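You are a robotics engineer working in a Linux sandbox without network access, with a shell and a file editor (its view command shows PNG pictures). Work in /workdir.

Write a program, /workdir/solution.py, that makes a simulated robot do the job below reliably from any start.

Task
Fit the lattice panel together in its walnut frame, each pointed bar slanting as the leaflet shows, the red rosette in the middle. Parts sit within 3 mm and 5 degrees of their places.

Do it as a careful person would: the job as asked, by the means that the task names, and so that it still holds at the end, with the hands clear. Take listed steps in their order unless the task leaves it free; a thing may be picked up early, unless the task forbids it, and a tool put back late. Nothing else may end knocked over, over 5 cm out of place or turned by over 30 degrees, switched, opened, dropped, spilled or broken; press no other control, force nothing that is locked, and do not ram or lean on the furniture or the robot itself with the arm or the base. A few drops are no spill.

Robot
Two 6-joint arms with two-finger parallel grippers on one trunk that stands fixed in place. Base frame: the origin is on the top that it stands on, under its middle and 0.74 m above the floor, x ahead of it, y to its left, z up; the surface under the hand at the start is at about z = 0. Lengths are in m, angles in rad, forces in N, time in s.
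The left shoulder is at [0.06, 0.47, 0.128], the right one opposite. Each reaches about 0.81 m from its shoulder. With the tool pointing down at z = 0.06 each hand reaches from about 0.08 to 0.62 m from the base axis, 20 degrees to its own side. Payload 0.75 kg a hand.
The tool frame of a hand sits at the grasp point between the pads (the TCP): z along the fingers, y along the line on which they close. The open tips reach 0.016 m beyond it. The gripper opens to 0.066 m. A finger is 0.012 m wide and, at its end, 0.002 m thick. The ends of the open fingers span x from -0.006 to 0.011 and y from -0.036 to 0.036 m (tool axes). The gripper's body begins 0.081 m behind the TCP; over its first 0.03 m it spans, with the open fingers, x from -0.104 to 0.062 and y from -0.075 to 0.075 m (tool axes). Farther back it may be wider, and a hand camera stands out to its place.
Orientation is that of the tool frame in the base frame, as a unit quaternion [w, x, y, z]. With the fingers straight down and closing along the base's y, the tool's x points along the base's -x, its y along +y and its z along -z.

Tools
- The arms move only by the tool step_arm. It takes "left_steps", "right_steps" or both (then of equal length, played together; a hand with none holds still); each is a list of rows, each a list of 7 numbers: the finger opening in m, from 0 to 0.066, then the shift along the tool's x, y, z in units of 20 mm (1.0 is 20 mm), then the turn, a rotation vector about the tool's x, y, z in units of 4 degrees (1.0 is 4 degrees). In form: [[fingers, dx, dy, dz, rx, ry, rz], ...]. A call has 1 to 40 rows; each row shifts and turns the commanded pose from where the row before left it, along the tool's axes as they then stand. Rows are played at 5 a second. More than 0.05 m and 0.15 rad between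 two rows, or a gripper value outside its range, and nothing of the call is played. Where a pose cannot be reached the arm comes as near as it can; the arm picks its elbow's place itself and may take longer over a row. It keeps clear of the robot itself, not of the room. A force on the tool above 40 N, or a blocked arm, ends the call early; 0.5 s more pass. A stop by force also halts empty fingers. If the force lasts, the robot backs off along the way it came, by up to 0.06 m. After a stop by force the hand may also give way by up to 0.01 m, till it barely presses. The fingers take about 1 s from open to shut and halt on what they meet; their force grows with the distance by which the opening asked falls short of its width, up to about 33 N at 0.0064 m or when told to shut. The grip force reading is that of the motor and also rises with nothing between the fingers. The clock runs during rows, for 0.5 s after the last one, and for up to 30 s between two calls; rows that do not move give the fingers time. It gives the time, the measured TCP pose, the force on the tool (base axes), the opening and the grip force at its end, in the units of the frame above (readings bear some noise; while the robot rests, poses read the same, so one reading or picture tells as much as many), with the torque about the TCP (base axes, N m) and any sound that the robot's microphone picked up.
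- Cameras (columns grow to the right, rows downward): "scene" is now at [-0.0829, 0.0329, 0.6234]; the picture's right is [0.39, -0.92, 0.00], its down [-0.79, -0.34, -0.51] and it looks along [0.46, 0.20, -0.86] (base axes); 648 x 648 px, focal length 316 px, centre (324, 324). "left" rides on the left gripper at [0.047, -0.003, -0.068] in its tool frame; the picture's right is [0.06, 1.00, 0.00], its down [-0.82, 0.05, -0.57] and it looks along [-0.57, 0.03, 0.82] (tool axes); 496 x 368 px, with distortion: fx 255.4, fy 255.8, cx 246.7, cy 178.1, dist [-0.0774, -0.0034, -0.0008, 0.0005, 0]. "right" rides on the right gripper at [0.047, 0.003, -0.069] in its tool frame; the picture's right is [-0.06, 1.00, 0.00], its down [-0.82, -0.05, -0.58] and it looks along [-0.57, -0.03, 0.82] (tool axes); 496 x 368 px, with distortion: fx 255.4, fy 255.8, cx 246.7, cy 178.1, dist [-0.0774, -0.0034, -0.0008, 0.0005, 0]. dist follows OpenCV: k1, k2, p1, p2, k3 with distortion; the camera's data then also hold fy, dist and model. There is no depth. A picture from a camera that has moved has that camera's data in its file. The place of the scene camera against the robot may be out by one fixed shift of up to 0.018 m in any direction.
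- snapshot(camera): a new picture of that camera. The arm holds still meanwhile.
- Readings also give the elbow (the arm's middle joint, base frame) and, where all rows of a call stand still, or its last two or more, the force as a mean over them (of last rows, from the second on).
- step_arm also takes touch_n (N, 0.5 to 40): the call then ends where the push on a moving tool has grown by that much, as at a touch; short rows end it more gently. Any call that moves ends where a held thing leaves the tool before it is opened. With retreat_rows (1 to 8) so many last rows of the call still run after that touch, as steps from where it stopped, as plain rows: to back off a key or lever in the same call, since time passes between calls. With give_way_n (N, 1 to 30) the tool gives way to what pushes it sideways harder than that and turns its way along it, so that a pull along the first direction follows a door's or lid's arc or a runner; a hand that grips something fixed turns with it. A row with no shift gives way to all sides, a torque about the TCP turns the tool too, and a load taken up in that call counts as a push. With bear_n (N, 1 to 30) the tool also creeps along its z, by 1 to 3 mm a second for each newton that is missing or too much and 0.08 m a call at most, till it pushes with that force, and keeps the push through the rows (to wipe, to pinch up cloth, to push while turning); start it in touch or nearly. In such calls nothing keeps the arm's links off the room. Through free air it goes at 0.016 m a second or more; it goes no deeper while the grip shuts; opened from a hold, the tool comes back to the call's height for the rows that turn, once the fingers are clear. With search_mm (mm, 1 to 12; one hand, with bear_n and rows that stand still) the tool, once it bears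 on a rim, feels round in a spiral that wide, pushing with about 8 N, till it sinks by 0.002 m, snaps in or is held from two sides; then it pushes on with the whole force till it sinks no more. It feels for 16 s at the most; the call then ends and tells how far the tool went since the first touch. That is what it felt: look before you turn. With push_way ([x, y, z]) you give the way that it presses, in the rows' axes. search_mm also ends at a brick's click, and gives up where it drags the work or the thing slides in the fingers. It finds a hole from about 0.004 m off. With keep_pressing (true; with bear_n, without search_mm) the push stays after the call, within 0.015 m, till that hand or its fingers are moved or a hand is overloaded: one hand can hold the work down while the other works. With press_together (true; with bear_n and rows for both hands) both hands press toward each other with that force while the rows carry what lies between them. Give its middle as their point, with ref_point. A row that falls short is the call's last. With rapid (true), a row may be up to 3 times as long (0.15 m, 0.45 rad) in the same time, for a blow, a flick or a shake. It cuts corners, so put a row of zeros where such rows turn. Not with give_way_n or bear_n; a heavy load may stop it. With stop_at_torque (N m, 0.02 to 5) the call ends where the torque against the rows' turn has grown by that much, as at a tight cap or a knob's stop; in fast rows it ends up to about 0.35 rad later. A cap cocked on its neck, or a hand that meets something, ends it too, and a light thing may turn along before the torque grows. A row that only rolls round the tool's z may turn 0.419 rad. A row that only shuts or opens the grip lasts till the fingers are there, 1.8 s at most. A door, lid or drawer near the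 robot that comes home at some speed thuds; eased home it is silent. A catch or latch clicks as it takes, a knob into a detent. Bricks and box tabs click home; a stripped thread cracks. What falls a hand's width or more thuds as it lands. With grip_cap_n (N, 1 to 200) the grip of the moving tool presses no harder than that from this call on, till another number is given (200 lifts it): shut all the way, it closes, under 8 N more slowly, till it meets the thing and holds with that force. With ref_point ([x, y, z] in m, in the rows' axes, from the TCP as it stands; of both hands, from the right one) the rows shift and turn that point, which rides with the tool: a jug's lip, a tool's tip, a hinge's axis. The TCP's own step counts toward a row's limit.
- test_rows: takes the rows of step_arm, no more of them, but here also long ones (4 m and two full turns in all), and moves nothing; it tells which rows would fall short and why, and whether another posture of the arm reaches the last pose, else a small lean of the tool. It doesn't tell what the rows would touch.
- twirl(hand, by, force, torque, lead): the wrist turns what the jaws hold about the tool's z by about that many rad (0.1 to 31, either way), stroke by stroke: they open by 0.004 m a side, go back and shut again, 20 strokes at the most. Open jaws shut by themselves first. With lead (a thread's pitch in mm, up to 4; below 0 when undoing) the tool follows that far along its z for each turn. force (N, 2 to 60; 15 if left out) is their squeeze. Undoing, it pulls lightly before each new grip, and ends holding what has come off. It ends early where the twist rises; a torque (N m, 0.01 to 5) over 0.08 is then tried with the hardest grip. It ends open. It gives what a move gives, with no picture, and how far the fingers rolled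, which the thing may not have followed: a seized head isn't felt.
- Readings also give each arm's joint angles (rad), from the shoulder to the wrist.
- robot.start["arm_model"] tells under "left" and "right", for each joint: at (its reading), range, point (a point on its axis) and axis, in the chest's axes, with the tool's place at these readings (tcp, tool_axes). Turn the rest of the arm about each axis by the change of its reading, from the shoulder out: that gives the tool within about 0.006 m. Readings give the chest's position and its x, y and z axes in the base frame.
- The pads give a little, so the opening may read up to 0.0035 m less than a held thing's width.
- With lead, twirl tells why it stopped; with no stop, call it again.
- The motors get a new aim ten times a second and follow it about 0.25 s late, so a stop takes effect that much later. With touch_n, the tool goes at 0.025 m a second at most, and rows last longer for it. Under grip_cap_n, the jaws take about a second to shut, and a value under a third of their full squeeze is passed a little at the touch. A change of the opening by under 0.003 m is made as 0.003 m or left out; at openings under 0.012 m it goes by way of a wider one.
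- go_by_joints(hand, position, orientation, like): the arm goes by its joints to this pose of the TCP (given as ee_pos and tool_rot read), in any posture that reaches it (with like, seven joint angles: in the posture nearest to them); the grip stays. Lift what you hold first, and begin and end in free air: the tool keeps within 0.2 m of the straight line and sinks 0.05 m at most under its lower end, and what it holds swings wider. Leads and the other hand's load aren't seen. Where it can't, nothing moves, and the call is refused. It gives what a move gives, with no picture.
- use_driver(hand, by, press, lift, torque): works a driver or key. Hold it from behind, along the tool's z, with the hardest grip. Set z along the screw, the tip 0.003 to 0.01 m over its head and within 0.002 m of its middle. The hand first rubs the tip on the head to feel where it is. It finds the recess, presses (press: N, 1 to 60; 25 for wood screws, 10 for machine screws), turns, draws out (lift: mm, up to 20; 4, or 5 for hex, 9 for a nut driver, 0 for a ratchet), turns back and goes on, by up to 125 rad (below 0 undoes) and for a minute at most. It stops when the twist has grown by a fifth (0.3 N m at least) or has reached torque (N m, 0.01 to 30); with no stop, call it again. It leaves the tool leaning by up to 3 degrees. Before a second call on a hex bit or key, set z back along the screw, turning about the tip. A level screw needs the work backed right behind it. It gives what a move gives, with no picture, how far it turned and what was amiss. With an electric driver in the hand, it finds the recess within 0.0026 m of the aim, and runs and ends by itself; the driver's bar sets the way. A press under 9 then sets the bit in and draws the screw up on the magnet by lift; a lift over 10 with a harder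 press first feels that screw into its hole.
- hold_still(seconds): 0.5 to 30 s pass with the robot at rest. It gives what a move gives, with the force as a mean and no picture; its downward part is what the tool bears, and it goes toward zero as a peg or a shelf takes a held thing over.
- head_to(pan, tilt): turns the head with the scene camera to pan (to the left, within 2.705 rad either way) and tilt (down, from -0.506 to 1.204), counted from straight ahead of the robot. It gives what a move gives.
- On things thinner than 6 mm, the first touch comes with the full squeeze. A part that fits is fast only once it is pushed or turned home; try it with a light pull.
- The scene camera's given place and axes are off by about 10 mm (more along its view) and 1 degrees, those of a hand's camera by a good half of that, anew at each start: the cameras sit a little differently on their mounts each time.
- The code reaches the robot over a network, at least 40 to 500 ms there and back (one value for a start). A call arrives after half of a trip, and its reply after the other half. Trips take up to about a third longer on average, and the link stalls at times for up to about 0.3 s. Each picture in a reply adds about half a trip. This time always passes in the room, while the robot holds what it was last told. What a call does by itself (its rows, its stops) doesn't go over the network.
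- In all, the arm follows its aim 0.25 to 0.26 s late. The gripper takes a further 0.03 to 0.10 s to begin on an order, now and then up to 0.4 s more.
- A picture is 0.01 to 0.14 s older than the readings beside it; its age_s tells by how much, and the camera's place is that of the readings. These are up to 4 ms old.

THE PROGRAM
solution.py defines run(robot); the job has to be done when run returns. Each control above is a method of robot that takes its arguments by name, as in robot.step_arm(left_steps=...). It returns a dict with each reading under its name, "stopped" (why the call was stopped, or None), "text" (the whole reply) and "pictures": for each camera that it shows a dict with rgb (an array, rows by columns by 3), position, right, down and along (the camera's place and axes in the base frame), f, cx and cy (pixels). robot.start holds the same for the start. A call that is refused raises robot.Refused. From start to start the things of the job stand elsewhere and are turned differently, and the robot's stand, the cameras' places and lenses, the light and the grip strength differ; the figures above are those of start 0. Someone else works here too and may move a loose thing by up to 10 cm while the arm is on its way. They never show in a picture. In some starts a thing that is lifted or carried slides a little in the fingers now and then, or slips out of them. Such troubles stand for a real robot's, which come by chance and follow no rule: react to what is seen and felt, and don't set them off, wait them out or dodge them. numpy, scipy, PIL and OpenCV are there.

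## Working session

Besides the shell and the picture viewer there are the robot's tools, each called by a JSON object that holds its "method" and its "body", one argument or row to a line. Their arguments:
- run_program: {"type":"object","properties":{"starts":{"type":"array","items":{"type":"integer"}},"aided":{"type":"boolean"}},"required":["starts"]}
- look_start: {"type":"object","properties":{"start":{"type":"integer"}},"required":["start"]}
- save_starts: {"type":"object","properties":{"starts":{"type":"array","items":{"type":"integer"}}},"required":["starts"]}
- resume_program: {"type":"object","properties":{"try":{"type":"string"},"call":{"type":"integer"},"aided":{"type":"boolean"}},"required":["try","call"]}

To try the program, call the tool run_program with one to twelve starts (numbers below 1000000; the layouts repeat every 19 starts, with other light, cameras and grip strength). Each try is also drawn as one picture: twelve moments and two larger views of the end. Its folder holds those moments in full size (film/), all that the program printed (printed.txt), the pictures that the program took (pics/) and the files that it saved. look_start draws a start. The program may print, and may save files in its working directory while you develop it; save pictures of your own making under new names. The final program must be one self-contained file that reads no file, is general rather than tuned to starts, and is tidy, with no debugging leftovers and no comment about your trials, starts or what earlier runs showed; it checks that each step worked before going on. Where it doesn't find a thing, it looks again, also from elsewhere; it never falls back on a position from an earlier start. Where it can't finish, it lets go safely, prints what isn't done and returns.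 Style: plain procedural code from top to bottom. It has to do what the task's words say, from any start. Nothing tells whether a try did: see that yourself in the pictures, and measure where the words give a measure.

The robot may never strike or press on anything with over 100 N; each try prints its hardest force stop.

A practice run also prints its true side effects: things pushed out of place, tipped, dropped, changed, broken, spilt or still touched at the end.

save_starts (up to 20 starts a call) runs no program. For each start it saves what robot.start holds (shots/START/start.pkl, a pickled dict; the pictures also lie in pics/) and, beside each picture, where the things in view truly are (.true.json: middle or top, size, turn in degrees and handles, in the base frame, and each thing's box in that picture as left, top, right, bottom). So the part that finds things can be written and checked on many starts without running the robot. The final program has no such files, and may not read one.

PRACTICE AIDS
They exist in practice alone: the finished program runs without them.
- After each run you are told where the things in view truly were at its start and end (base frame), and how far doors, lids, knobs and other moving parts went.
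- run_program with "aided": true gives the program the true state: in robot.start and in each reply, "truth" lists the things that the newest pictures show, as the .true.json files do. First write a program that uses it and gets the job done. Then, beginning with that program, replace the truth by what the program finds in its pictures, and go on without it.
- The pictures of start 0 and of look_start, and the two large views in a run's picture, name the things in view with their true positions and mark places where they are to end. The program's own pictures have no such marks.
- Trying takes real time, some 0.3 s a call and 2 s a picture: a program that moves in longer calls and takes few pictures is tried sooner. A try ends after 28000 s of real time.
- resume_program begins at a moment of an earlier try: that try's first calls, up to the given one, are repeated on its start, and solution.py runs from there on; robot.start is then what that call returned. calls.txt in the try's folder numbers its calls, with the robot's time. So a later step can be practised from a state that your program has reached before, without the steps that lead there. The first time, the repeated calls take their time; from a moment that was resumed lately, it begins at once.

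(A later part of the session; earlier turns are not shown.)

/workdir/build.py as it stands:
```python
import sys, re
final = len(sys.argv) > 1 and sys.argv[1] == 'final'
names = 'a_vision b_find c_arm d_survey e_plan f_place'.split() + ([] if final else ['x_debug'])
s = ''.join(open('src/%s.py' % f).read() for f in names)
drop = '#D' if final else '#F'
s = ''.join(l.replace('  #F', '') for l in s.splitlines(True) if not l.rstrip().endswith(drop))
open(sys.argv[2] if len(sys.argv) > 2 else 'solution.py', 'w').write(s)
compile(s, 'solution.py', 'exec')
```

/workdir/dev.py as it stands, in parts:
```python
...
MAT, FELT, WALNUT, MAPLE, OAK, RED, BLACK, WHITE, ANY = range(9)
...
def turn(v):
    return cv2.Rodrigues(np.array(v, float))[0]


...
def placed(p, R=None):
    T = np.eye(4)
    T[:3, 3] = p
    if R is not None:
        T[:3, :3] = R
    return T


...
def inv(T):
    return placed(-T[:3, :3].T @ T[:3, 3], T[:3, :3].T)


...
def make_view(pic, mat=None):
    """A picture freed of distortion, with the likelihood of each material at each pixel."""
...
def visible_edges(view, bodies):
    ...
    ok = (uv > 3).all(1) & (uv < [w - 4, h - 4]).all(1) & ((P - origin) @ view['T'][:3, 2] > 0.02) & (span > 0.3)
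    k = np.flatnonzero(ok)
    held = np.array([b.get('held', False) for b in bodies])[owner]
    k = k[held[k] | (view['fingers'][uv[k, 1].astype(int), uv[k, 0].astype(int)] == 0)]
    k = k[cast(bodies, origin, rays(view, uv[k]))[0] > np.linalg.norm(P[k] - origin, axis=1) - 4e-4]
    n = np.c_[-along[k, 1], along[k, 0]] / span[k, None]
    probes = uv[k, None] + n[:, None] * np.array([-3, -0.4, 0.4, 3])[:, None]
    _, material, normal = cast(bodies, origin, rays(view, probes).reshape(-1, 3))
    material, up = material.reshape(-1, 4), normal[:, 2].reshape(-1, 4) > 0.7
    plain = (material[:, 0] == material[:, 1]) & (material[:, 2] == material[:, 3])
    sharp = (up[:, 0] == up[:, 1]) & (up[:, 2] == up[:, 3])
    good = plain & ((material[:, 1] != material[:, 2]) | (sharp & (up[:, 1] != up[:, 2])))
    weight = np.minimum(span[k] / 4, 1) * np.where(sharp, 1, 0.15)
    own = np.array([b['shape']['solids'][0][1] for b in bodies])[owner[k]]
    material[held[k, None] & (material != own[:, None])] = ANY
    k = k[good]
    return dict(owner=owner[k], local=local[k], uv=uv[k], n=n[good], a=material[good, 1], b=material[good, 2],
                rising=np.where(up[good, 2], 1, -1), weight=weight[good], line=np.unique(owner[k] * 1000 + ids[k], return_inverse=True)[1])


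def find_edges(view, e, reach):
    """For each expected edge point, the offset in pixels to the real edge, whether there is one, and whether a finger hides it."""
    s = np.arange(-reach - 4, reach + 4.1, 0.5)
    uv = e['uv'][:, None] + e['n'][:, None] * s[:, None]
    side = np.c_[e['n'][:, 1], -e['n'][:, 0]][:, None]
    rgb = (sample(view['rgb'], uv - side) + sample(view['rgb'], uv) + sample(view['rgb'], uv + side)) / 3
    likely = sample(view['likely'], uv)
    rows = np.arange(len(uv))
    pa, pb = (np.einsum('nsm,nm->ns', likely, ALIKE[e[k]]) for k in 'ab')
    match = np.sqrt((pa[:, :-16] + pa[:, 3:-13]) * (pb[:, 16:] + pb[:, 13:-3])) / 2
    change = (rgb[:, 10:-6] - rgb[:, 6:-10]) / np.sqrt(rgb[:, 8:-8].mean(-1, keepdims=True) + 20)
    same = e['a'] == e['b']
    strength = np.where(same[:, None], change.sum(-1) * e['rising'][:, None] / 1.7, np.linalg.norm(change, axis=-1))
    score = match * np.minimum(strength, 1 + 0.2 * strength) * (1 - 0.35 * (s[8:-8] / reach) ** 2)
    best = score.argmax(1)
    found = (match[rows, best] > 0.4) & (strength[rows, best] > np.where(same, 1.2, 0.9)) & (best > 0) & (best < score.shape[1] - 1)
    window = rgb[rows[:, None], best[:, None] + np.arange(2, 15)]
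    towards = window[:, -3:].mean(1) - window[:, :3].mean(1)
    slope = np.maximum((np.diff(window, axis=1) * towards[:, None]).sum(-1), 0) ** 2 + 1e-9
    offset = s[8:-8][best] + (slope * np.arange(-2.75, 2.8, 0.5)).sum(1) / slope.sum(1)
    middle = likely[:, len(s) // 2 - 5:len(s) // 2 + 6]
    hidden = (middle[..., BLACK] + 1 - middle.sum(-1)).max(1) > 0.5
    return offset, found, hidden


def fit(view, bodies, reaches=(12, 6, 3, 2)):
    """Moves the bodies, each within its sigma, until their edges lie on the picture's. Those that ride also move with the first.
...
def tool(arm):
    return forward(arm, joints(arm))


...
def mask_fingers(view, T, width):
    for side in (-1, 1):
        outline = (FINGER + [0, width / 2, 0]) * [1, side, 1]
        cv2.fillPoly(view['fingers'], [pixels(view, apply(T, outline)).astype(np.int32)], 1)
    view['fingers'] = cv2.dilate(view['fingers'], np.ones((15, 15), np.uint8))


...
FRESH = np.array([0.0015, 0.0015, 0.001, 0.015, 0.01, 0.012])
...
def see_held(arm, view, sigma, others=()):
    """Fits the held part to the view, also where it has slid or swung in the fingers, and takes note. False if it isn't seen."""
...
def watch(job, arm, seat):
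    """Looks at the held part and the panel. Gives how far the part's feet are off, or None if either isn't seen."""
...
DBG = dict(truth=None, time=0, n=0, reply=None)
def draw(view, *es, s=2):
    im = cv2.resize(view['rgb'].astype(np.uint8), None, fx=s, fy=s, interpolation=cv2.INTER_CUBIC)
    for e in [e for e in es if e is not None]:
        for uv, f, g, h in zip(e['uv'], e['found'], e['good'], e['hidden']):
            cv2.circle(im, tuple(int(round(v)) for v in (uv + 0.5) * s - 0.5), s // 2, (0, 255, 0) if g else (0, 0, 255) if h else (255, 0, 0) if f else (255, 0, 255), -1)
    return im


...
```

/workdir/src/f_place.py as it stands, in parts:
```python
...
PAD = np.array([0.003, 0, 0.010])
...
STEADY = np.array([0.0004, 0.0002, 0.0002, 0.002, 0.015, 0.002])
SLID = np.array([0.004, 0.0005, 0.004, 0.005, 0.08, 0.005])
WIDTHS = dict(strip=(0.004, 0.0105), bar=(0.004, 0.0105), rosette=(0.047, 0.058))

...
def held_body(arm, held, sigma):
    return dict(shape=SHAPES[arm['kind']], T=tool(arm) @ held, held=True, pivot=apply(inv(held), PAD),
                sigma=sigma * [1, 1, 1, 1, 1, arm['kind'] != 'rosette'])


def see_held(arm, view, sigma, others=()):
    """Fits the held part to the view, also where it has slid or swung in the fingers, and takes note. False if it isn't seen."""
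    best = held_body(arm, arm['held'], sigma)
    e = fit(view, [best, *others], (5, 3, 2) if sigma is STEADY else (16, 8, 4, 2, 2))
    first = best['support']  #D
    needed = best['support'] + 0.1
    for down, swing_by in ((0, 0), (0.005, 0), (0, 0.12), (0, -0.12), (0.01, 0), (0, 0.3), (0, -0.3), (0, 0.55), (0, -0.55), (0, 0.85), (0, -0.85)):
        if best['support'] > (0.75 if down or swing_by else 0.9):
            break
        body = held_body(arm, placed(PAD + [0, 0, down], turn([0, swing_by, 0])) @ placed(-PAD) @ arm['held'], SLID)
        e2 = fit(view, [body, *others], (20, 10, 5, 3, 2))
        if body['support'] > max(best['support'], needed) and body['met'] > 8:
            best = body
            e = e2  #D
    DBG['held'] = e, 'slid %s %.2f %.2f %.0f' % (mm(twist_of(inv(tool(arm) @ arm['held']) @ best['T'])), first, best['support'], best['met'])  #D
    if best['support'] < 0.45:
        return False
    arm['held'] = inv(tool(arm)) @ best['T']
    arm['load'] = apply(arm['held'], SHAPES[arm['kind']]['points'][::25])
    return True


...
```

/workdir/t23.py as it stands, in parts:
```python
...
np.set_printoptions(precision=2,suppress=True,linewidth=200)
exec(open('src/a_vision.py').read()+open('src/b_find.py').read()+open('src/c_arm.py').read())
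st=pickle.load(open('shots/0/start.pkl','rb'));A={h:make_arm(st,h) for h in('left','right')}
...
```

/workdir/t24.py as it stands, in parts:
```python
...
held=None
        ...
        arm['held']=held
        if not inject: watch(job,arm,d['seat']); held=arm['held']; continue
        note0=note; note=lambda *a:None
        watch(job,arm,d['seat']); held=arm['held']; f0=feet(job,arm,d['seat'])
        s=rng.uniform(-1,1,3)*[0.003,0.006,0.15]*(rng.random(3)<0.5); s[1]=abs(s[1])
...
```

```bash
cd /workdir; cat > t25.py <<'EOF'
import pickle,sys,os,time
exec(open('dev.py').read())
name=sys.argv[1]; lo,hi=int(sys.argv[2]),int(sys.argv[3]); show=[int(x) for x in sys.argv[4:]]
D=pickle.load(open('data/%s.pkl'%name,'rb'))
def save(name,v,*es):
    if DBG['n'] in show: cv2.imwrite('v/w%d.png'%DBG['n'],draw(v,*es,s=3)[...,::-1])
for i,d in enumerate(D):
    if not lo<=i<hi or d['caller'] not in('fetch','watch'): continue
    arm=d['arm']; v=make_view(d['pic'],arm['mat']); v['T']=d['T']; mask_fingers(v,d['tool'],arm['width'])
    job=dict(places=d['places'],seen=d['seen'],frame=d['frame'],home=d['frame'][:2,3])
    look=lambda job,arm:v
    DBG['truth']=d['truth']; DBG['n']=i
    if d['caller']=='fetch':
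        ok=see_held(arm,v,FRESH); held=arm['held']; print(i,'FETCH',arm['kind'],ok,DBG['held'][1]); save('',v,DBG['held'][0])
    else:
        arm['held']=held
        watch(job,arm,d['seat']); held=arm['held']
EOF
python3 t25.py 013_start5 61 66 61 62 65 >/dev/null; python3 - <<'EOF'
import cv2,numpy as np
ims=[cv2.imread('v/w%d.png'%i)[0:1000,550:1150] for i in (61,62,65)]
cv2.imwrite('v/m.png',np.hstack(ims))
EOF
```

```text
(no output)
```

View /workdir/v/m.png

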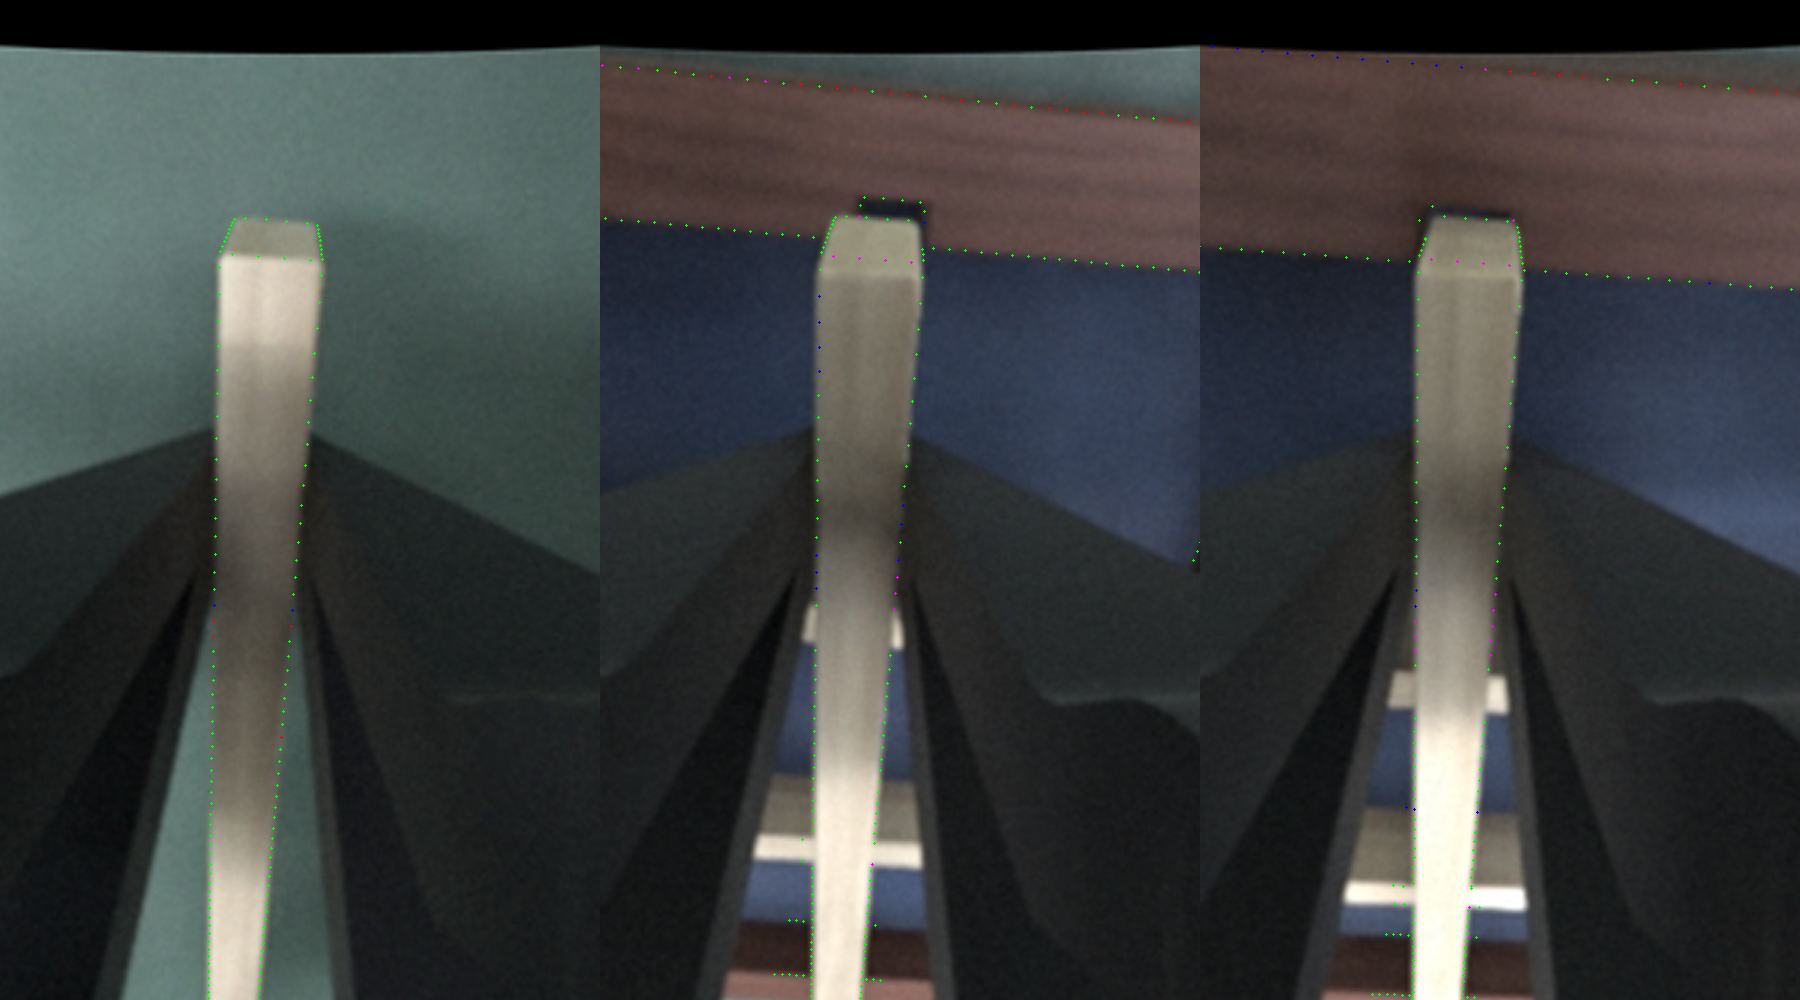

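```bash
cd /workdir; python3 - <<'EOF'
import cv2,numpy as np
ims=[cv2.imread('v/w%d.png'%i)[850:1254,550:1150] for i in (61,62,65)]
cv2.imwrite('v/m.png',np.hstack(ims))
EOF
```

```text
(no output)
```

View /workdir/v/m.png

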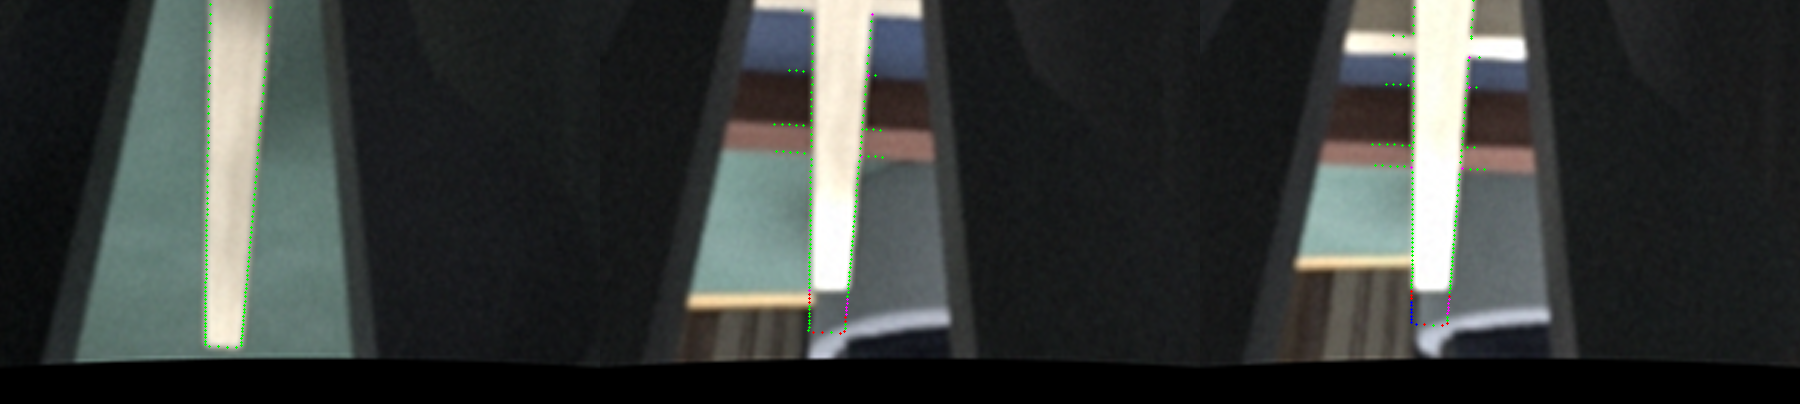

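```bash
cd /workdir; python3 - <<'EOF'
s=open('src/a_vision.py').read()
old=s[s.index("    material, up = material.reshape(-1, 4)"):s.index("    k = k[good]\n")]
new='''    material, up = material.reshape(-1, 4), normal[:, 2].reshape(-1, 4) > 0.7
    own = np.array([b['shape']['solids'][0][1] for b in bodies])[owner[k]]
    behind = held[k, None] & (material != own[:, None])
    material[behind], up[behind] = ANY, True
    plain = (material[:, 0] == material[:, 1]) & (material[:, 2] == material[:, 3])
    sharp = (up[:, 0] == up[:, 1]) & (up[:, 2] == up[:, 3])
    good = plain & ((material[:, 1] != material[:, 2]) | (sharp & (up[:, 1] != up[:, 2])))
    weight = np.minimum(span[k] / 4, 1) * np.where(sharp, 1, 0.15)
'''
s=s.replace(old,new)
s=s.replace("""    strength = np.where(same[:, None], change.sum(-1) * e['rising'][:, None] / 1.7, np.linalg.norm(change, axis=-1))
""","""    brighter = change.sum(-1) * e['rising'][:, None] / 1.7
    strength = np.where(same[:, None], np.maximum(brighter, -0.7 * brighter), np.linalg.norm(change, axis=-1))
""")
open('src/a_vision.py','w').write(s)
s=open('src/f_place.py').read()
old=s[s.index("    first = best['support']  #D"):s.index("    DBG['held'] = e,")]
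new='''    first = best['support']  #D
    usual, needed = arm['support'] if sigma is STEADY else 0.85, best['support'] + 0.05
    for down, swing_by in SLIDES:
        if best['support'] > (usual - 0.05 if abs(swing_by) < 0.2 else 0.65):
            break
        body = held_body(arm, placed(PAD + [0, 0, down], turn([0, swing_by, 0])) @ placed(-PAD) @ arm['held'], SLID)
        e2 = fit(view, [body, *others], (12, 6, 3, 2))  #D
        fit(view, [body, *others], (12, 6, 3, 2))  #F
        if body['support'] > max(best['support'], needed) and body['met'] > 8:
            best = body
            e = e2  #D
'''
s=s.replace(old,new)
s=s.replace("""    arm['held'] = inv(tool(arm)) @ best['T']
    arm['load']""","""    arm.update(held=inv(tool(arm)) @ best['T'], support=max(best['support'], usual - 0.03 if sigma is STEADY else 0))
    arm['load']""")
s=s.replace("WIDTHS = dict(","SLIDES = [(0, 0), (0, -0.07), (0, 0.07), (0.005, 0), (0, -0.15), (0, 0.15), (0.01, 0)] + [(0, a * s) for a in (0.25, 0.4, 0.6, 0.85) for s in (-1, 1)]\nWIDTHS = dict(")
s=s.replace("""    e = fit(view, [best, *others], (5, 3, 2) if sigma is STEADY else (16, 8, 4, 2, 2))
""","""    e = fit(view, [best, *others], (5, 3, 2) if sigma is STEADY else (16, 8, 4, 2, 2))  #D
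    fit(view, [best, *others], (5, 3, 2) if sigma is STEADY else (16, 8, 4, 2, 2))  #F
""")
open('src/f_place.py','w').write(s)
s=open('t24.py').read()
s=s.replace("held=arm['held']; print","held=arm['held']; sup=arm['support']; print").replace("arm['held']=held\n","arm['held']=held; arm['support']=sup\n").replace("held=arm['held']; continue","held=arm['held']; sup=arm['support']; continue").replace("held=arm['held']; f0","held=arm['held']; sup=arm['support']; f0")
open('t24.py','w').write(s)
EOF
python3 build.py dbg dev.py; (python3 t24.py 013_start0 0 400 > t24a.out &  python3 t24.py 013_start5 0 200 > t24b.out; wait); cut -c1-200 t24b.out | sed -n '22,62p' ; awk 'NR%4==0' t24a.out | cut -c1-200
```

```text
   0    feet [-0.1 -1.3 33.8] [-0.1 -1.5 34.8] slid [ 0.2  0.  -0.8 -0.  -0.6 -0. ] 0.99 0.99 57 frame [-0.2  0.9 -0.8 -0.1] 0.95 93 n 42 true [-0.5 -0.6 33.7] tilt 1
   0    feet [-2.3 -1.4 22.2] [-2.  -1.3 33. ] slid [ 0.1 -0.  -0.5 -0.  -0.4  0. ] 0.99 0.99 59 frame [ 0.1 -0.1  0.4  0.1] 0.92 74 n 43 true [-1.4 -0.8 27.7] tilt 3
   0    feet [-1.8 -0.4 11.1] [-1.2  0.1 25.6] slid [ 0.  -0.1  0.  -0.  -0.   0.1] 0.99 0.99 59 frame [-0.3 -0.1 -0.  -0. ] 0.92 69 n 44 true [-0.6  0.4 17.7] tilt 4
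   0    feet [ 0.  -0.8 11.9] [ 0.3 -0.1 22.1] slid [-0.2 -0.1  1.1  0.   0.9  0.1] 0.99 0.99 53 frame [0.4 0.7 0.1 0. ] 0.90 68 n 45 true [ 1.5 -0.3 15.7] tilt 2
   0    feet [ 0.1 -0.8 11.4] [ 0.1 -0.5 10.9] slid [-0.1  0.1  0.2 -0.   0.1 -0.1] 0.99 0.99 51 frame [ 0.2  0.5  0.5 -0.2] 0.92 65 n 46 true [ 0.5 -0.4  9.7] tilt 1
   0    feet [-0.6 -0.1  2. ] [-0.6  0.   4.5] slid [-0.  -0.1  0.6  0.   0.5  0. ] 0.96 0.96 50 frame [ 0.3 -0.  -0.4  0.1] 0.86 54 n 47 true [-0.6  0.4  0.7] tilt 1
51 FETCH upper True slid [-0.4  0.4  0.7  0.   0.4 -0.6] 0.99 0.99 30
   0    feet [ 0.5  1.1 39.8] [ 0.8  0.2 49.4] slid [ 0.1 -0.2  0.1  0.   0.1  0.1] 0.87 0.87 26 frame [ 0.5 -0.5  0.7 -0. ] 0.93 92 n 52 true [ 1.3  0.7 44.7] tilt 178
   0    feet [-1.9  0.1 21.3] [-1.4 -0.1 35.5] slid [-0. -0. -0.  0. -0.  0.] 0.91 0.91 27 frame [-0.2  0.   0.   0. ] 0.95 79 n 53 true [-0.6  0.4 28.7] tilt 176
   0    feet [-3.7 -0.2  7.9] [-2.6  0.4 28.2] slid [0. 0. 0. 0. 0. 0.] 0.97 0.97 29 frame [-0.1  0.   0.2  0.1] 0.92 68 n 54 true [-1.6  0.2 17.7] tilt 174
   0    feet [-0.5  0.2  3.7] [-0.   0.8 17.2] slid [-0.1  0.   0.1 -0.   0.  -0. ] 0.99 0.99 24 frame [ 0.2 -0.   0.1  0.1] 0.91 71 n 55 true [ 0.4  0.6 10.7] tilt 176
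   0    feet [ 0.1 -0.1 -1.1] [0.1 1.1 2.4] slid [-0.  -0.2  0.   0.  -0.   0.1] 0.94 0.94 19 frame [ 0.6 -0.4  0.6  0.3] 0.95 63 n 56 true [0.4 0.6 0.7] tilt 179
   0    feet [-0.1 -0.2 -1.1] [-0.1  0.7  1.3] slid [-0.1 -0.1 -0.  -0.  -0.   0.1] 0.96 0.96 20 frame [-0.   0.   0.1 -0. ] 0.96 58 n 57 true [0.4 0.6 0.7] tilt 179
61 FETCH upper True slid [-0.8  0.5  0.9 -0.   0.6 -0.7] 0.97 0.97 29
   0    feet [ 3.   1.3 40.1] [ 3.  -0.8 35.2] slid [ 0.2 -0.5 -4.1 -0.  -4.1  0.3] 0.80 0.94 29 frame [ 0.7 -0.1  1.   0. ] 0.89 75 n 62 true [ 3.6  0.1 36.7] tilt 178
   0    feet [-3.5  1.6 21.5] [-3.3  2.1 31.2] slid [-0. -0.  0. -0.  0.  0.] 0.96 0.96 29 frame [-0.1 -0.4  0.4  0. ] 0.93 62 n 63 true [-2.8  2.1 25.7] tilt 177
   0    feet [-2.  -0.5 22.7] [-1.6 -1.3 34. ] slid [ 0. -0.  0. -0.  0.  0.] 0.94 0.94 29 frame [-0.   0.  -0.7  0. ] 0.93 65 n 64 true [-1.3 -0.7 27.7] tilt 177
   0    feet [-0.6 -0.5 14.1] [-0.1 -0.3 28.7] slid [-0. -0. -0.  0. -0.  0.] 0.88 0.88 27 frame [ 0.3 -0.4  0.3 -0.1] 0.90 58 n 65 true [ 0.6 -0.4 20.7] tilt 176
   0    feet [ 0.2 -1.  33.6] [ 0.9  0.4 50.2] slid [ 0. -0.  0.  0.  0.  0.] 0.95 0.95 29 frame [ 0.3  0.4 -0.2  0.1] 0.91 74 n 66 true [ 1.6 -0.2 40.7] tilt 175
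   0    feet [ 0.   0.4 18. ] [ 0.4  0.6 30. ] slid [-0.  0.  0. -0.  0. -0.] 0.92 0.92 29 frame [ 0.1  0.   0.2 -0. ] 0.92 61 n 67 true [ 1.6 -0.2 23.7] tilt 176
   0    feet [-3.3 -0.5 21.6] [-2.7 -0.3 36.6] slid [ 0.   0.  -0.1 -0.  -0.1 -0. ] 0.93 0.93 28 frame [0.  0.2 0.2 0. ] 0.91 61 n 68 true [-1.3 -0.7 28.7] tilt 175
   0    feet [-2.3 -2.5 16.2] [-1.6 -1.3 31.7] slid [-0.  0.  0. -0.  0. -0.] 0.90 0.90 28 frame [ 0.   0.1 -0.   0. ] 0.92 61 n 69 true [-1.2 -1.7 23.7] tilt 175
   0    feet [-2.8 -3.3 40.9] [-2.1 -1.9 57.4] slid [-0.  0.  0. -0.  0. -0.] 0.96 0.96 30 frame [-0.2 -0.1 -0.2  0.2] 0.91 79 n 70 true [-1.  -2.7 48.7] tilt 175
   0    feet [-0.7 -0.8 24. ] [-0.3 -1.2 35.6] slid [-0.   0.  -0.  -0.  -0.1 -0. ] 0.95 0.95 29 frame [ 0.4  0.2 -0.2 -0.1] 0.94 62 n 71 true [ 0.8 -1.4 28.7] tilt 177
   0    feet [-3.1 -2.  15.5] [-2.5 -1.8 30.8] slid [ 0.  0.  0.  0.  0. -0.] 0.90 0.90 28 frame [-0.1  0.2  0.4 -0. ] 0.90 61 n 72 true [-1.2 -1.7 22.7] tilt 175
   0    feet [-3.8 -1.2 38.8] [-3.1 -0.8 55. ] slid [-0.  0.  0. -0.  0. -0.] 0.97 0.97 30 frame [-0.1 -0.1 -0.5  0.2] 0.91 77 n 73 true [-2.3 -0.9 45.7] tilt 175
   0    feet [-0.4 -1.3 27.8] [-0.1 -1.5 37.7] slid [ 0.   0.  -0.1 -0.  -0.1 -0. ] 0.98 0.98 30 frame [-0.   0.2  0.3 -0.1] 0.91 66 n 74 true [ 0.8 -1.4 31.7] tilt 177
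   0    feet [-3.6  1.2 21.4] [-3.3  0.5 32. ] slid [ 0.  0.  0.  0.  0. -0.] 0.94 0.94 29 frame [ 0.1  0.1 -0.2  0.1] 0.94 63 n 75 true [-2.7  1.1 25.7] tilt 177
   0    feet [-2.4 -0.5 22. ] [-2.1  0.6 31.6] slid [-0. -0.  0. -0. -0. -0.] 0.95 0.95 29 frame [ 0.1 -0.3 -0.1  0.1] 0.92 63 n 76 true [-1.5  0.3 25.7] tilt 177
   0    feet [-3.2 -1.2 15. ] [-2.6 -2.2 30.6] slid [-0.  -0.1 -0.2  0.  -0.2  0.1] 0.90 0.90 28 frame [ 0.1 -0.  -0.  -0. ] 0.91 60 n 77 true [-1.2 -1.7 22.7] tilt 175
   0    feet [-3.8 -0.6 36.7] [-3.1 -3.2 53.7] slid [-0. -0.  0.  0.  0.  0.] 0.96 0.96 30 frame [-0.1  0.3 -0.6  0.2] 0.91 77 n 78 true [-2.1 -1.9 44.7] tilt 175
   0    feet [-1.4 -0.9 20.4] [-1.1 -2.4 31.3] slid [-0.  0. -0. -0. -0. -0.] 0.96 0.96 30 frame [-0.   0.2  0.1 -0.1] 0.92 61 n 79 true [-0.2 -1.5 25.7] tilt 177
   0    feet [-3.4  0.4 20.6] [-3.1  0.3 31.7] slid [ 0.  0. -0. -0. -0. -0.] 0.96 0.96 29 frame [-0.   0.  -0.1  0.1] 0.93 62 n 80 true [-2.5  0.1 25.7] tilt 177
   0    feet [-1.9 -0.7 24.3] [-1.7  0.4 33.6] slid [ 0.  0.  0. -0.  0. -0.] 0.93 0.93 29 frame [ 0.4 -0.1 -0.   0. ] 0.93 66 n 81 true [-0.4 -0.6 28.7] tilt 177
   0    feet [-3.4 -2.8 16.2] [-2.9 -1.8 30.1] slid [-0.1  0.   0.  -0.  -0.  -0. ] 0.93 0.93 29 frame [-0.6 -0.1  0.1 -0. ] 0.93 62 n 82 true [-2.  -2.9 22.7] tilt 176
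   0    feet [-4.8 -2.7 39.4] [-4.2 -1.3 54.2] slid [ 0.  0.  0. -0.  0. -0.] 0.96 0.96 30 frame [ 0.3  0.  -0.5  0.1] 0.89 71 n 83 true [-3.1 -2.1 45.7] tilt 176
   0    feet [-0.1  0.1 28.9] [ 0.2 -0.8 37.9] slid [ 0.   0.  -0.1  0.  -0.1 -0. ] 0.96 0.96 29 frame [ 0.1  0.4  0.3 -0. ] 0.93 63 n 84 true [ 0.6 -0.4 32.7] tilt 177
   0    feet [-2.6  0.8 21. ] [-2.2  0.9 32.5] slid [-0.  0.  0.  0.  0. -0.] 0.95 0.95 29 frame [0.  0.1 0.  0. ] 0.93 62 n 85 true [-1.5  0.3 25.7] tilt 176
   0    feet [-2.9 -1.  22.2] [-2.6 -0.7 33.7] slid [-0.  0. -0. -0. -0. -0.] 0.95 0.95 29 frame [0.1 0.1 0.1 0.1] 0.92 66 n 86 true [-1.3 -0.7 27.7] tilt 176
   0    feet [-3.  -0.4 14.3] [-2.5 -0.6 28.2] slid [ 0.  -0.1  0.   0.  -0.   0.1] 0.91 0.91 29 frame [ 0.3 -0.6  0.1 -0.1] 0.91 59 n 87 true [-2.5  0.1 20.7] tilt 176
   0    feet [0.3 0.3 8.8] [ 0.3 -0.1 13.9] slid [-0.1 -0.  -0.   0.  -0.   0. ] 0.88 0.88 24 frame [ 0.6 -0.4 -0.3 -0.1] 0.89 61 n 88 true [ 0.5  0.6 10.7] tilt 178
   0    feet [-2.  -0.1 22.2] [-1.7 -0.2 33.7] slid [-0.   0.   0.2 -0.   0.1 -0. ] 0.99 0.99 44 frame [ 0.3 -0.1 -0.1 -0. ] 0.98 87 n 22 true [-1.2 -0.4 28.7] tilt 3
   0    feet [ 0.9  0.5 36.6] [ 0.9  3.3 36.8] slid [-0.  -0.1  0.2 -0.   0.1  0.1] 0.96 0.96 41 frame [-0.6  1.   0.5 -0. ] 0.99 98 n 26 true [ 1.3  2.2 36.7] tilt 1
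   0    feet [ 0.4  0.8 13.4] [ 0.6  1.  23.1] slid [-0.  0. -0. -0. -0. -0.] 0.99 0.99 42 frame [-0.   1.5  0.1  0.2] 0.99 65 n 30 true [ 0.4  0.2 18.7] tilt 2
   0    feet [-1.5  1.  22.4] [-1.1  0.4 34.5] slid [-0.  0. -0. -0. -0. -0.] 0.99 0.99 42 frame [ 0.1 -0.   0.  -0.1] 0.98 84 n 34 true [-0.6  0.4 28.7] tilt 3
   0    feet [ 0.3 -0.4  2.6] [0.3 0.  4.3] slid [-0.   0.   0.1 -0.   0.1 -0. ] 0.99 0.99 42 frame [-0.4  0.1  0.1 -0.1] 0.99 64 n 38 true [0.4 0.2 2.7] tilt 1
   0    feet [-1.2  0.3 20.6] [-0.8  0.9 32.2] slid [ 0.   0.  -0.1  0.  -0.1 -0. ] 0.97 0.97 57 frame [ 0.2  0.2 -0.  -0. ] 0.96 99 n 47 true [-0.2  0.8 26.7] tilt 3
   0    feet [-0.5  1.9 34.5] [-0.4  2.7 32.5] slid [ 0.2 -0.  -0.8 -0.  -0.6  0. ] 0.96 0.96 55 frame [-0.4  1.9 -0.1  0. ] 0.98 104 n 51 true [ 0.2  2.7 33.7] tilt 1
   0    feet [-0.6  0.3  8.9] [-0.1  0.3 22.4] slid [-0.1  0.   0.7 -0.   0.5 -0. ] 0.99 0.99 53 frame [-1.   3.1 -0.3  0. ] 0.95 85 n 55 true [ 0.6 -0.4 15.7] tilt 3
   0    feet [-2.7 -0.  11.6] [-1.9  0.3 29.2] slid [ 0.  0. -0.  0. -0. -0.] 0.97 0.97 56 frame [ 0.1  0.2  0.3 -0. ] 0.96 89 n 59 true [-2.4  0.2 20.7] tilt 5
66 FETCH upper True slid [-0.6  0.3 -0.4  0.2  0.3 -0.2] 0.98 0.98 30
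   0    feet [-0.4 -1.7 22.8] [ 0.4 -1.9 40.5] slid [ 0.1  0.   0.   0.  -0.  -0. ] 0.95 0.95 29 frame [ 0.2  0.  -0.3 -0. ] 0.89 98 n 70 true [ 1.9 -1.6 31.7] tilt 175
   0    feet [-0.9 -0.3  0. ] [-0.6  0.4 11.2] slid [-0.  -0.1  0.1  0.   0.1  0. ] 0.99 0.99 24 frame [-0.1 -0.2  0.3 -0. ] 0.85 70 n 74 true [0.4 0.8 5.7] tilt 177
   0    feet [-4.5  0.6  8. ] [-2.5  1.6 35.7] slid [ 0.   0.1  0.4  0.   0.4 -0.1] 0.93 0.93 26 frame [ 0.2 -0.   0.   0.1] 0.87 64 n 81 true [-1.9  1.6 21.7] tilt 172
   0    feet [-1.   0.4 18.6] [-0.7  0.8 29.1] slid [ 0.  -0.  -0.3  0.  -0.2 -0. ] 0.94 0.94 26 frame [-0.1  0.4  0.1  0.1] 0.93 74 n 85 true [ 0.8 -0.  24.7] tilt 177
   0    feet [-0.6 -0.1  9.9] [ 0.9  0.2 33.6] slid [-0.   0.1  0.1  0.   0.1 -0. ] 0.93 0.93 23 frame [ 0.8 -0.4 -0.  -0.1] 0.87 65 n 89 true [ 1.8 -0.2 21.7] tilt 173
   0    feet [ 2.2  0.7 35.1] [ 2.6  0.5 40.8] slid [ 0.  -0.   0.2 -0.  -0.4 -0. ] 0.85 0.85 85 frame [ 0.4 -0.   0.   0. ] 0.95 103 n 96 true [ 5.8  0.1 39.7] tilt 9
   0    feet [-0.6  0.3 12.7] [ 0.   0.1 19.4] slid [-0.  -0.  -0.1  0.   0.  -0. ] 0.81 0.81 78 frame [ 0.1  0.  -0.1 -0. ] 0.96 81 n 100 true [ 3.6 -0.1 17.7] tilt 11
107 FETCH bar True slid [-1.9 -0.   1.1 -0.2 -0.3 -0.3] 0.94 0.94 32
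   0    feet [ 0.  -0.1 11.3] [ 0.8  0.2 22.5] slid [ 0.  0.  0. -0.  0. -0.] 0.89 0.89 26 frame [ 0.3 -0.5 -1.2  0.4] 0.89 24 n 111 true [ 1.5 -0.5 16.7] tilt 9
   0    feet [ 0.5  1.2 23.4] [ 0.9  1.3 31.5] slid [ 0.2  0.   0.7  0.1 -0.9 -0. ] 0.80 0.85 29 frame [ 0.2 -0.1 -0.3 -0.1] 0.96 29 n 115 true [ 2.1  2.2 26.7] tilt 8
   0    feet [ 0.7 -1.4 16.3] [ 0.7 -1.2 14.1] slid [ 0.  -0.  -0.   0.   0.1  0. ] 0.85 0.85 30 frame [ 0.3 -0.4 -0.1  0.1] 0.97 26 n 119 true [ 1.5 -0.5 14.7] tilt 0
   0    feet [ 0.1  0.1 12.7] [ 0.7 -0.3 22.2] slid [-0.   0.  -0.  -0.  -0.1  0. ] 0.91 0.91 28 frame [ 0.4 -0.  -0.4 -0. ] 0.91 23 n 123 
   0    feet [-2.1 -0.2 23.3] [-1.5 -0.9 33. ] slid [-0.1  0.   0.1  0.  -0.5 -0. ] 0.91 0.91 31 frame [ 0.1  0.1 -0.3 -0. ] 0.99 32 n 127 true [-0.1 -0.6 27.7] tilt 8
   0    feet [ 0.5  0.1 -0.2] [0.6 0.3 3.4] slid [ 0.2 -0.  -0.  -0.  -0.   0. ] 0.91 0.91 21 frame [-0.  -0.3  0.3  0.2] 0.95 25 n 131 true [1.4 0.1 1.7] tilt 3
   0    feet [ 1.2 -1.9 20.4] [ 1.6 -1.9 28.7] slid [-0.4  0.  -0.  -0.  -0.5  0. ] 0.89 0.89 27 frame [ 0.  -0.3 -0.1 -0.1] 0.99 36 n 138 true [ 1.8 -1.7 24.7] tilt 5
   0    feet [-5.2  1.6 26.5] [-4.5  1.8 37. ] slid [ 0.   0.  -0.  -0.   0.1 -0. ] 0.89 0.89 27 frame [0.2 0.4 0.1 0. ] 0.99 40 n 142 true [-3.8  2.  31.7] tilt 7
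   0    feet [ 0.9 -0.1  8.6] [ 0.9 -1.4  9. ] slid [ 0.2 -0.   0.  -0.   0.5 -0. ] 0.92 0.92 23 frame [-0.4  1.2 -0.1 -0.4] 0.94 28 n 146 true [ 1.3 -0.8  9.7] tilt 2
   0    feet [ 0.1 -0.3  8.9] [ 1.  -0.3 20.7] slid [-0.1  0.   0.  -0.  -0.2  0. ] 0.84 0.91 23 frame [-0.   0.1 -0.3 -0. ] 0.94 30 n 150 true [ 3.1  0.2 14.7] tilt 7
   0    feet [-2.4  0.6 11.5] [-1.8  0.4 21.3] slid [-0.  -0.  -0.  -0.  -0.1 -0. ] 0.90 0.90 27 frame [ 0.   0.1  0.  -0.1] 0.98 30 n 154 true [-0.7  0.  16.7] tilt 6
   0    feet [-1.6  0.6 24.3] [-1.1  0.1 33. ] slid [ 0.1  0.  -0.  -0.   0.  -0. ] 0.88 0.88 30 frame [-0.  -0.2 -0.1 -0.1] 0.98 35 n 158 true [-0.1  0.2 28.7] tilt 6
   0    feet [ 0.8 -0.6  0.9] [ 0.8 -0.9  1.3] slid [ 0.1  0.  -0.  -0.   0.2  0.1] 0.80 0.94 27 frame [ 0.3  0.1 -0.  -0.1] 0.95 27 n 162 true [ 1.3 -0.1  0.7] tilt 1
   0    feet [-0.2 -0.3 21.1] [ 0.3 -0.4 29.9] slid [ 0.   0.   0.  -0.  -0.1 -0. ] 0.94 0.94 35 frame [-0.1 -0.2 -0.1 -0.1] 0.97 52 n 169 
   0    feet [ 0.9  0.1 12.1] [ 0.9 -0.5 10.4] slid [ 0.1 -0.   0.   0.  -0.1  0. ] 0.94 0.94 30 frame [ 0.2 -0.  -0.2 -0.1] 0.73 30 n 173 true [ 0.8  0.  10.7] tilt 1
   0    feet [-0.9 -0.3 24.6] [-0.2  0.2 34.6] slid [-0.  -0.   0.   0.  -0.1 -0. ] 0.90 0.90 26 frame [-0.2 -0.5 -0.3  0. ] 0.99 30 n 180 true [-0.4  0.6 28.7] tilt 8
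   0    feet [ 1.   0.7 30.2] [ 1.   1.4 30. ] slid [ 0.2  0.   0.   0.   0.2 -0. ] 0.86 0.86 25 frame [-3.5  3.  -0.7  0.3] 0.97 28 n 184 true [ 0.4  1.2 28.7] tilt 1
   0    feet [ 0.6  0.7 13.8] [ 0.6  1.5 13.3] slid [-0.2 -0.   0.   0.  -0.2  0. ] 0.84 0.84 23 frame [-0.9  1.2  0.5  0.3] 0.93 28 n 188 true [ 1.3  1.7 12.7] tilt 0
   0    feet [-3.3  3.  38.5] [-2.5  2.9 49.9] slid [-0.1 -0.   0.   0.  -0.3 -0. ] 0.90 0.90 27 frame [-0.3 -0.3 -0.1  0.1] 0.99 47 n 192 true [-1.5  2.3 43.7] tilt 8
   0    feet [-2.  -2.3 13.6] [-1.3 -2.  24. ] slid [0. 0. 0. 0. 0. 0.] 0.88 0.88 26 frame [-0.1 -0.2 -0.7  0. ] 0.98 28 n 196 true [-0.5 -3.  18.7] tilt 8
   0    feet [-0.8 -2.8 24.1] [-0.  -2.7 34.8] slid [ 0.1  0.   0.   0.   0.2 -0. ] 0.86 0.86 26 frame [ 0.  -0.1 -0.9  0. ] 0.98 30 n 200 true [ 0.8 -3.3 28.7] tilt 8
   0    feet [0.2 1.1 5.7] [0.2 0.8 4.3] slid [ 0.  -0.   0.   0.   0.1 -0. ] 0.90 0.90 21 frame [-1.1  1.8  0.7 -0.1] 0.93 25 n 204 true [0.4 1.2 4.7] tilt 2
   0    feet [-1.3 -0.1 12.3] [-0.6 -0.2 22.7] slid [-0.  0.  0.  0. -0.  0.] 0.86 0.86 26 frame [ 0.3 -0.1 -0.5 -0.1] 0.99 28 n 208 true [-0.6  0.3 16.7] tilt 8
215 FETCH bar True slid [ 0.8 -0.  -0.2 -0.1  0.5 -0.3] 0.92 0.92 37
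   0    feet [-1.8  0.3 11.8] [-1.1  0.2 21.7] slid [ 0.1  0.   0.1  0.   0.  -0. ] 0.78 0.78 28 frame [ 0.4 -0.1  0.1 -0.1] 0.94 55 n 219 true [-0.4  0.4 16.7] tilt 8
226 FETCH bar True slid [1.4 0.7 0.6 0.3 0.1 0.2] 0.90 0.90 33
   0    feet [-1.5 -0.  10.5] [-0.5  0.2 23.2] slid [ 0.1  0.   0.1 -0.  -0.  -0.1] 0.94 0.94 32 frame [ 0.5  0.7 -0.4  0.2] 0.95 28 n 233 true [ 0.6 -0.3 17.7] tilt 8
   0    feet [-1.4 -0.5 21.6] [-0.5 -0.6 33.4] slid [-0.   0.   0.   0.  -0.2 -0. ] 0.93 0.93 29 frame [ 0.3  0.1 -0.1 -0. ] 0.96 35 n 237 true [ 0.6 -0.3 27.7] tilt 8
   0    feet [0.5 0.3 0.3] [0.6 0.8 3.1] slid [ 0.3  0.   0.   0.   0.5 -0. ] 0.93 0.93 23 frame [0.3 0.4 0.7 0.2] 0.98 26 n 241 true [0.8 0.8 1.7] tilt 2
   0    feet [-2.1 -0.3 23.8] [-1.3 -0.2 35.2] slid [-0.3  0.  -0.  -0.  -0.4 -0. ] 0.90 0.90 28 frame [-0.1 -0.4 -0.5  0.1] 0.99 57 n 251 true [ 0.6 -0.3 29.7] tilt 7
   0    feet [0.6 0.5 8.5] [0.6 1.2 8.3] slid [-0.2 -0.   0.   0.  -0.2  0. ] 0.90 0.90 24 frame [-0.3  0.  -0.2  0.1] 0.99 43 n 255 true [ 0.6 -0.3  8.7] tilt 1
   0    feet [-2.5  0.9 11.4] [-1.8  1.1 22.2] slid [-0.1 -0.   0.1  0.  -0.2 -0. ] 0.98 0.98 29 frame [-0.1 -0.1 -0.2  0.1] 0.99 48 n 259 true [ 0.1  0.5 16.7] tilt 8
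   0    feet [-0.3  0.7 23.3] [ 0.2  0.6 32.4] slid [ 0.2  0.   0.  -0.   0.  -0. ] 0.92 0.92 27 frame [ 0.2  0.1 -0.1 -0. ] 0.99 60 n 263 true [ 0.7  1.  27.7] tilt 7
   0    feet [0.7 0.6 8.1] [0.7 1.5 8.9] slid [-0.1 -0.   0.  -0.  -0.1 -0. ] 0.91 0.91 23 frame [-0.4  0.4 -0.4  0. ] 0.98 40 n 267 true [0.7 1.  8.7] tilt 1
   0    feet [-2.2 -2.2 14.1] [-1.7 -1.7 23.2] slid [ 0.  -0.   0.   0.   0.1  0. ] 0.87 0.87 25 frame [-0.4 -0.1 -0.6  0.1] 0.99 49 n 271 true [-1.7 -2.8 18.7] tilt 7
   0    feet [-1.7 -2.7 25.9] [-1.1 -2.2 35.1] slid [ 0.  0.  0. -0. -0. -0.] 0.88 0.88 26 frame [-0.   0.2 -0.8  0.1] 0.99 58 n 275 true [-0.8 -2.3 30.7] tilt 8
   0    feet [0.5 1.  8.4] [0.5 1.7 7. ] slid [-0.1 -0.   0.  -0.  -0.2  0. ] 0.88 0.88 22 frame [-0.8  0.6  0.2  0.1] 0.98 38 n 279 true [-0.2  0.5  7.7] tilt 1
   0    feet [-0.2  1.3 10.7] [ 0.6  1.  22. ] slid [ 0.3 -0.  -0.3 -0.   1.1 -0. ] 0.82 0.94 23 frame [-0.5  0.2 -0.3  0.1] 0.92 50 n 283 true [ 0.7  1.  16.7] tilt 8
   0    feet [-2.2 -2.5 22. ] [-1.5 -2.1 32.7] slid [ 0.1 -0.   0.1 -0.   0.3 -0. ] 0.89 0.89 27 frame [ 0.2  0.1 -0.3  0. ] 0.97 56 n 290 true [-0.9 -3.6 27.7] tilt 8
   0    feet [ 0.8  0.3 16.3] [ 1.   0.2 22.4] slid [ 0.1  0.1  1.1  0.  -2.   0.1] 0.84 0.90 26 frame [ 0.1 -0.  -0.4  0. ] 0.99 49 n 294 true [ 1.2 -1.2 18.7] tilt 6
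   0    feet [-2.1  2.6 21.9] [-1.4  2.6 32.1] slid [ 0.  -0.   0.  -0.  -0.1 -0. ] 0.90 0.90 27 frame [ 0.   0.2 -0.1  0. ] 0.94 54 n 298 true [-1.2  2.2 26.7] tilt 8
   0    feet [-2.2 -2.  24.4] [-1.6 -2.7 34.2] slid [-0.1  0.   0.  -0.  -0.2  0. ] 0.91 0.91 30 frame [ 0.1  0.  -0.3  0. ] 0.97 55 n 302 true [-1.7 -2.8 28.7] tilt 7
   0    feet [0.9 1.  7.1] [0.9 1.9 7.7] slid [ 0.  -0.   0.  -0.  -0.1 -0.1] 0.82 0.82 24 frame [-0.9  2.4 -0.2  0.1] 0.96 32 n 306 true [0.2 1.8 6.7] tilt 1
   0    feet [-2.6 -0.2 12.2] [-2.   0.1 21.6] slid [-0. -0.  0. -0. -0. -0.] 0.96 0.96 32 frame [ 0.4 -0.  -0.4  0.1] 0.99 46 n 310 true [-1.1 -1.4 16.7] tilt 7
317 FETCH bar True slid [-0.9  0.8  1.9 -0.3  0.6  0.1] 0.91 0.91 36
   0    feet [-1.2 -0.3 11.9] [-0.6  0.1 21.3] slid [ 0.3  0.1  0.7 -0.  -0.9 -0.1] 0.82 0.91 23 frame [ 0.1 -0.3 -0.4  0.1] 0.99 44 n 324 true [-0.2 -0.9 16.7] tilt 7
```

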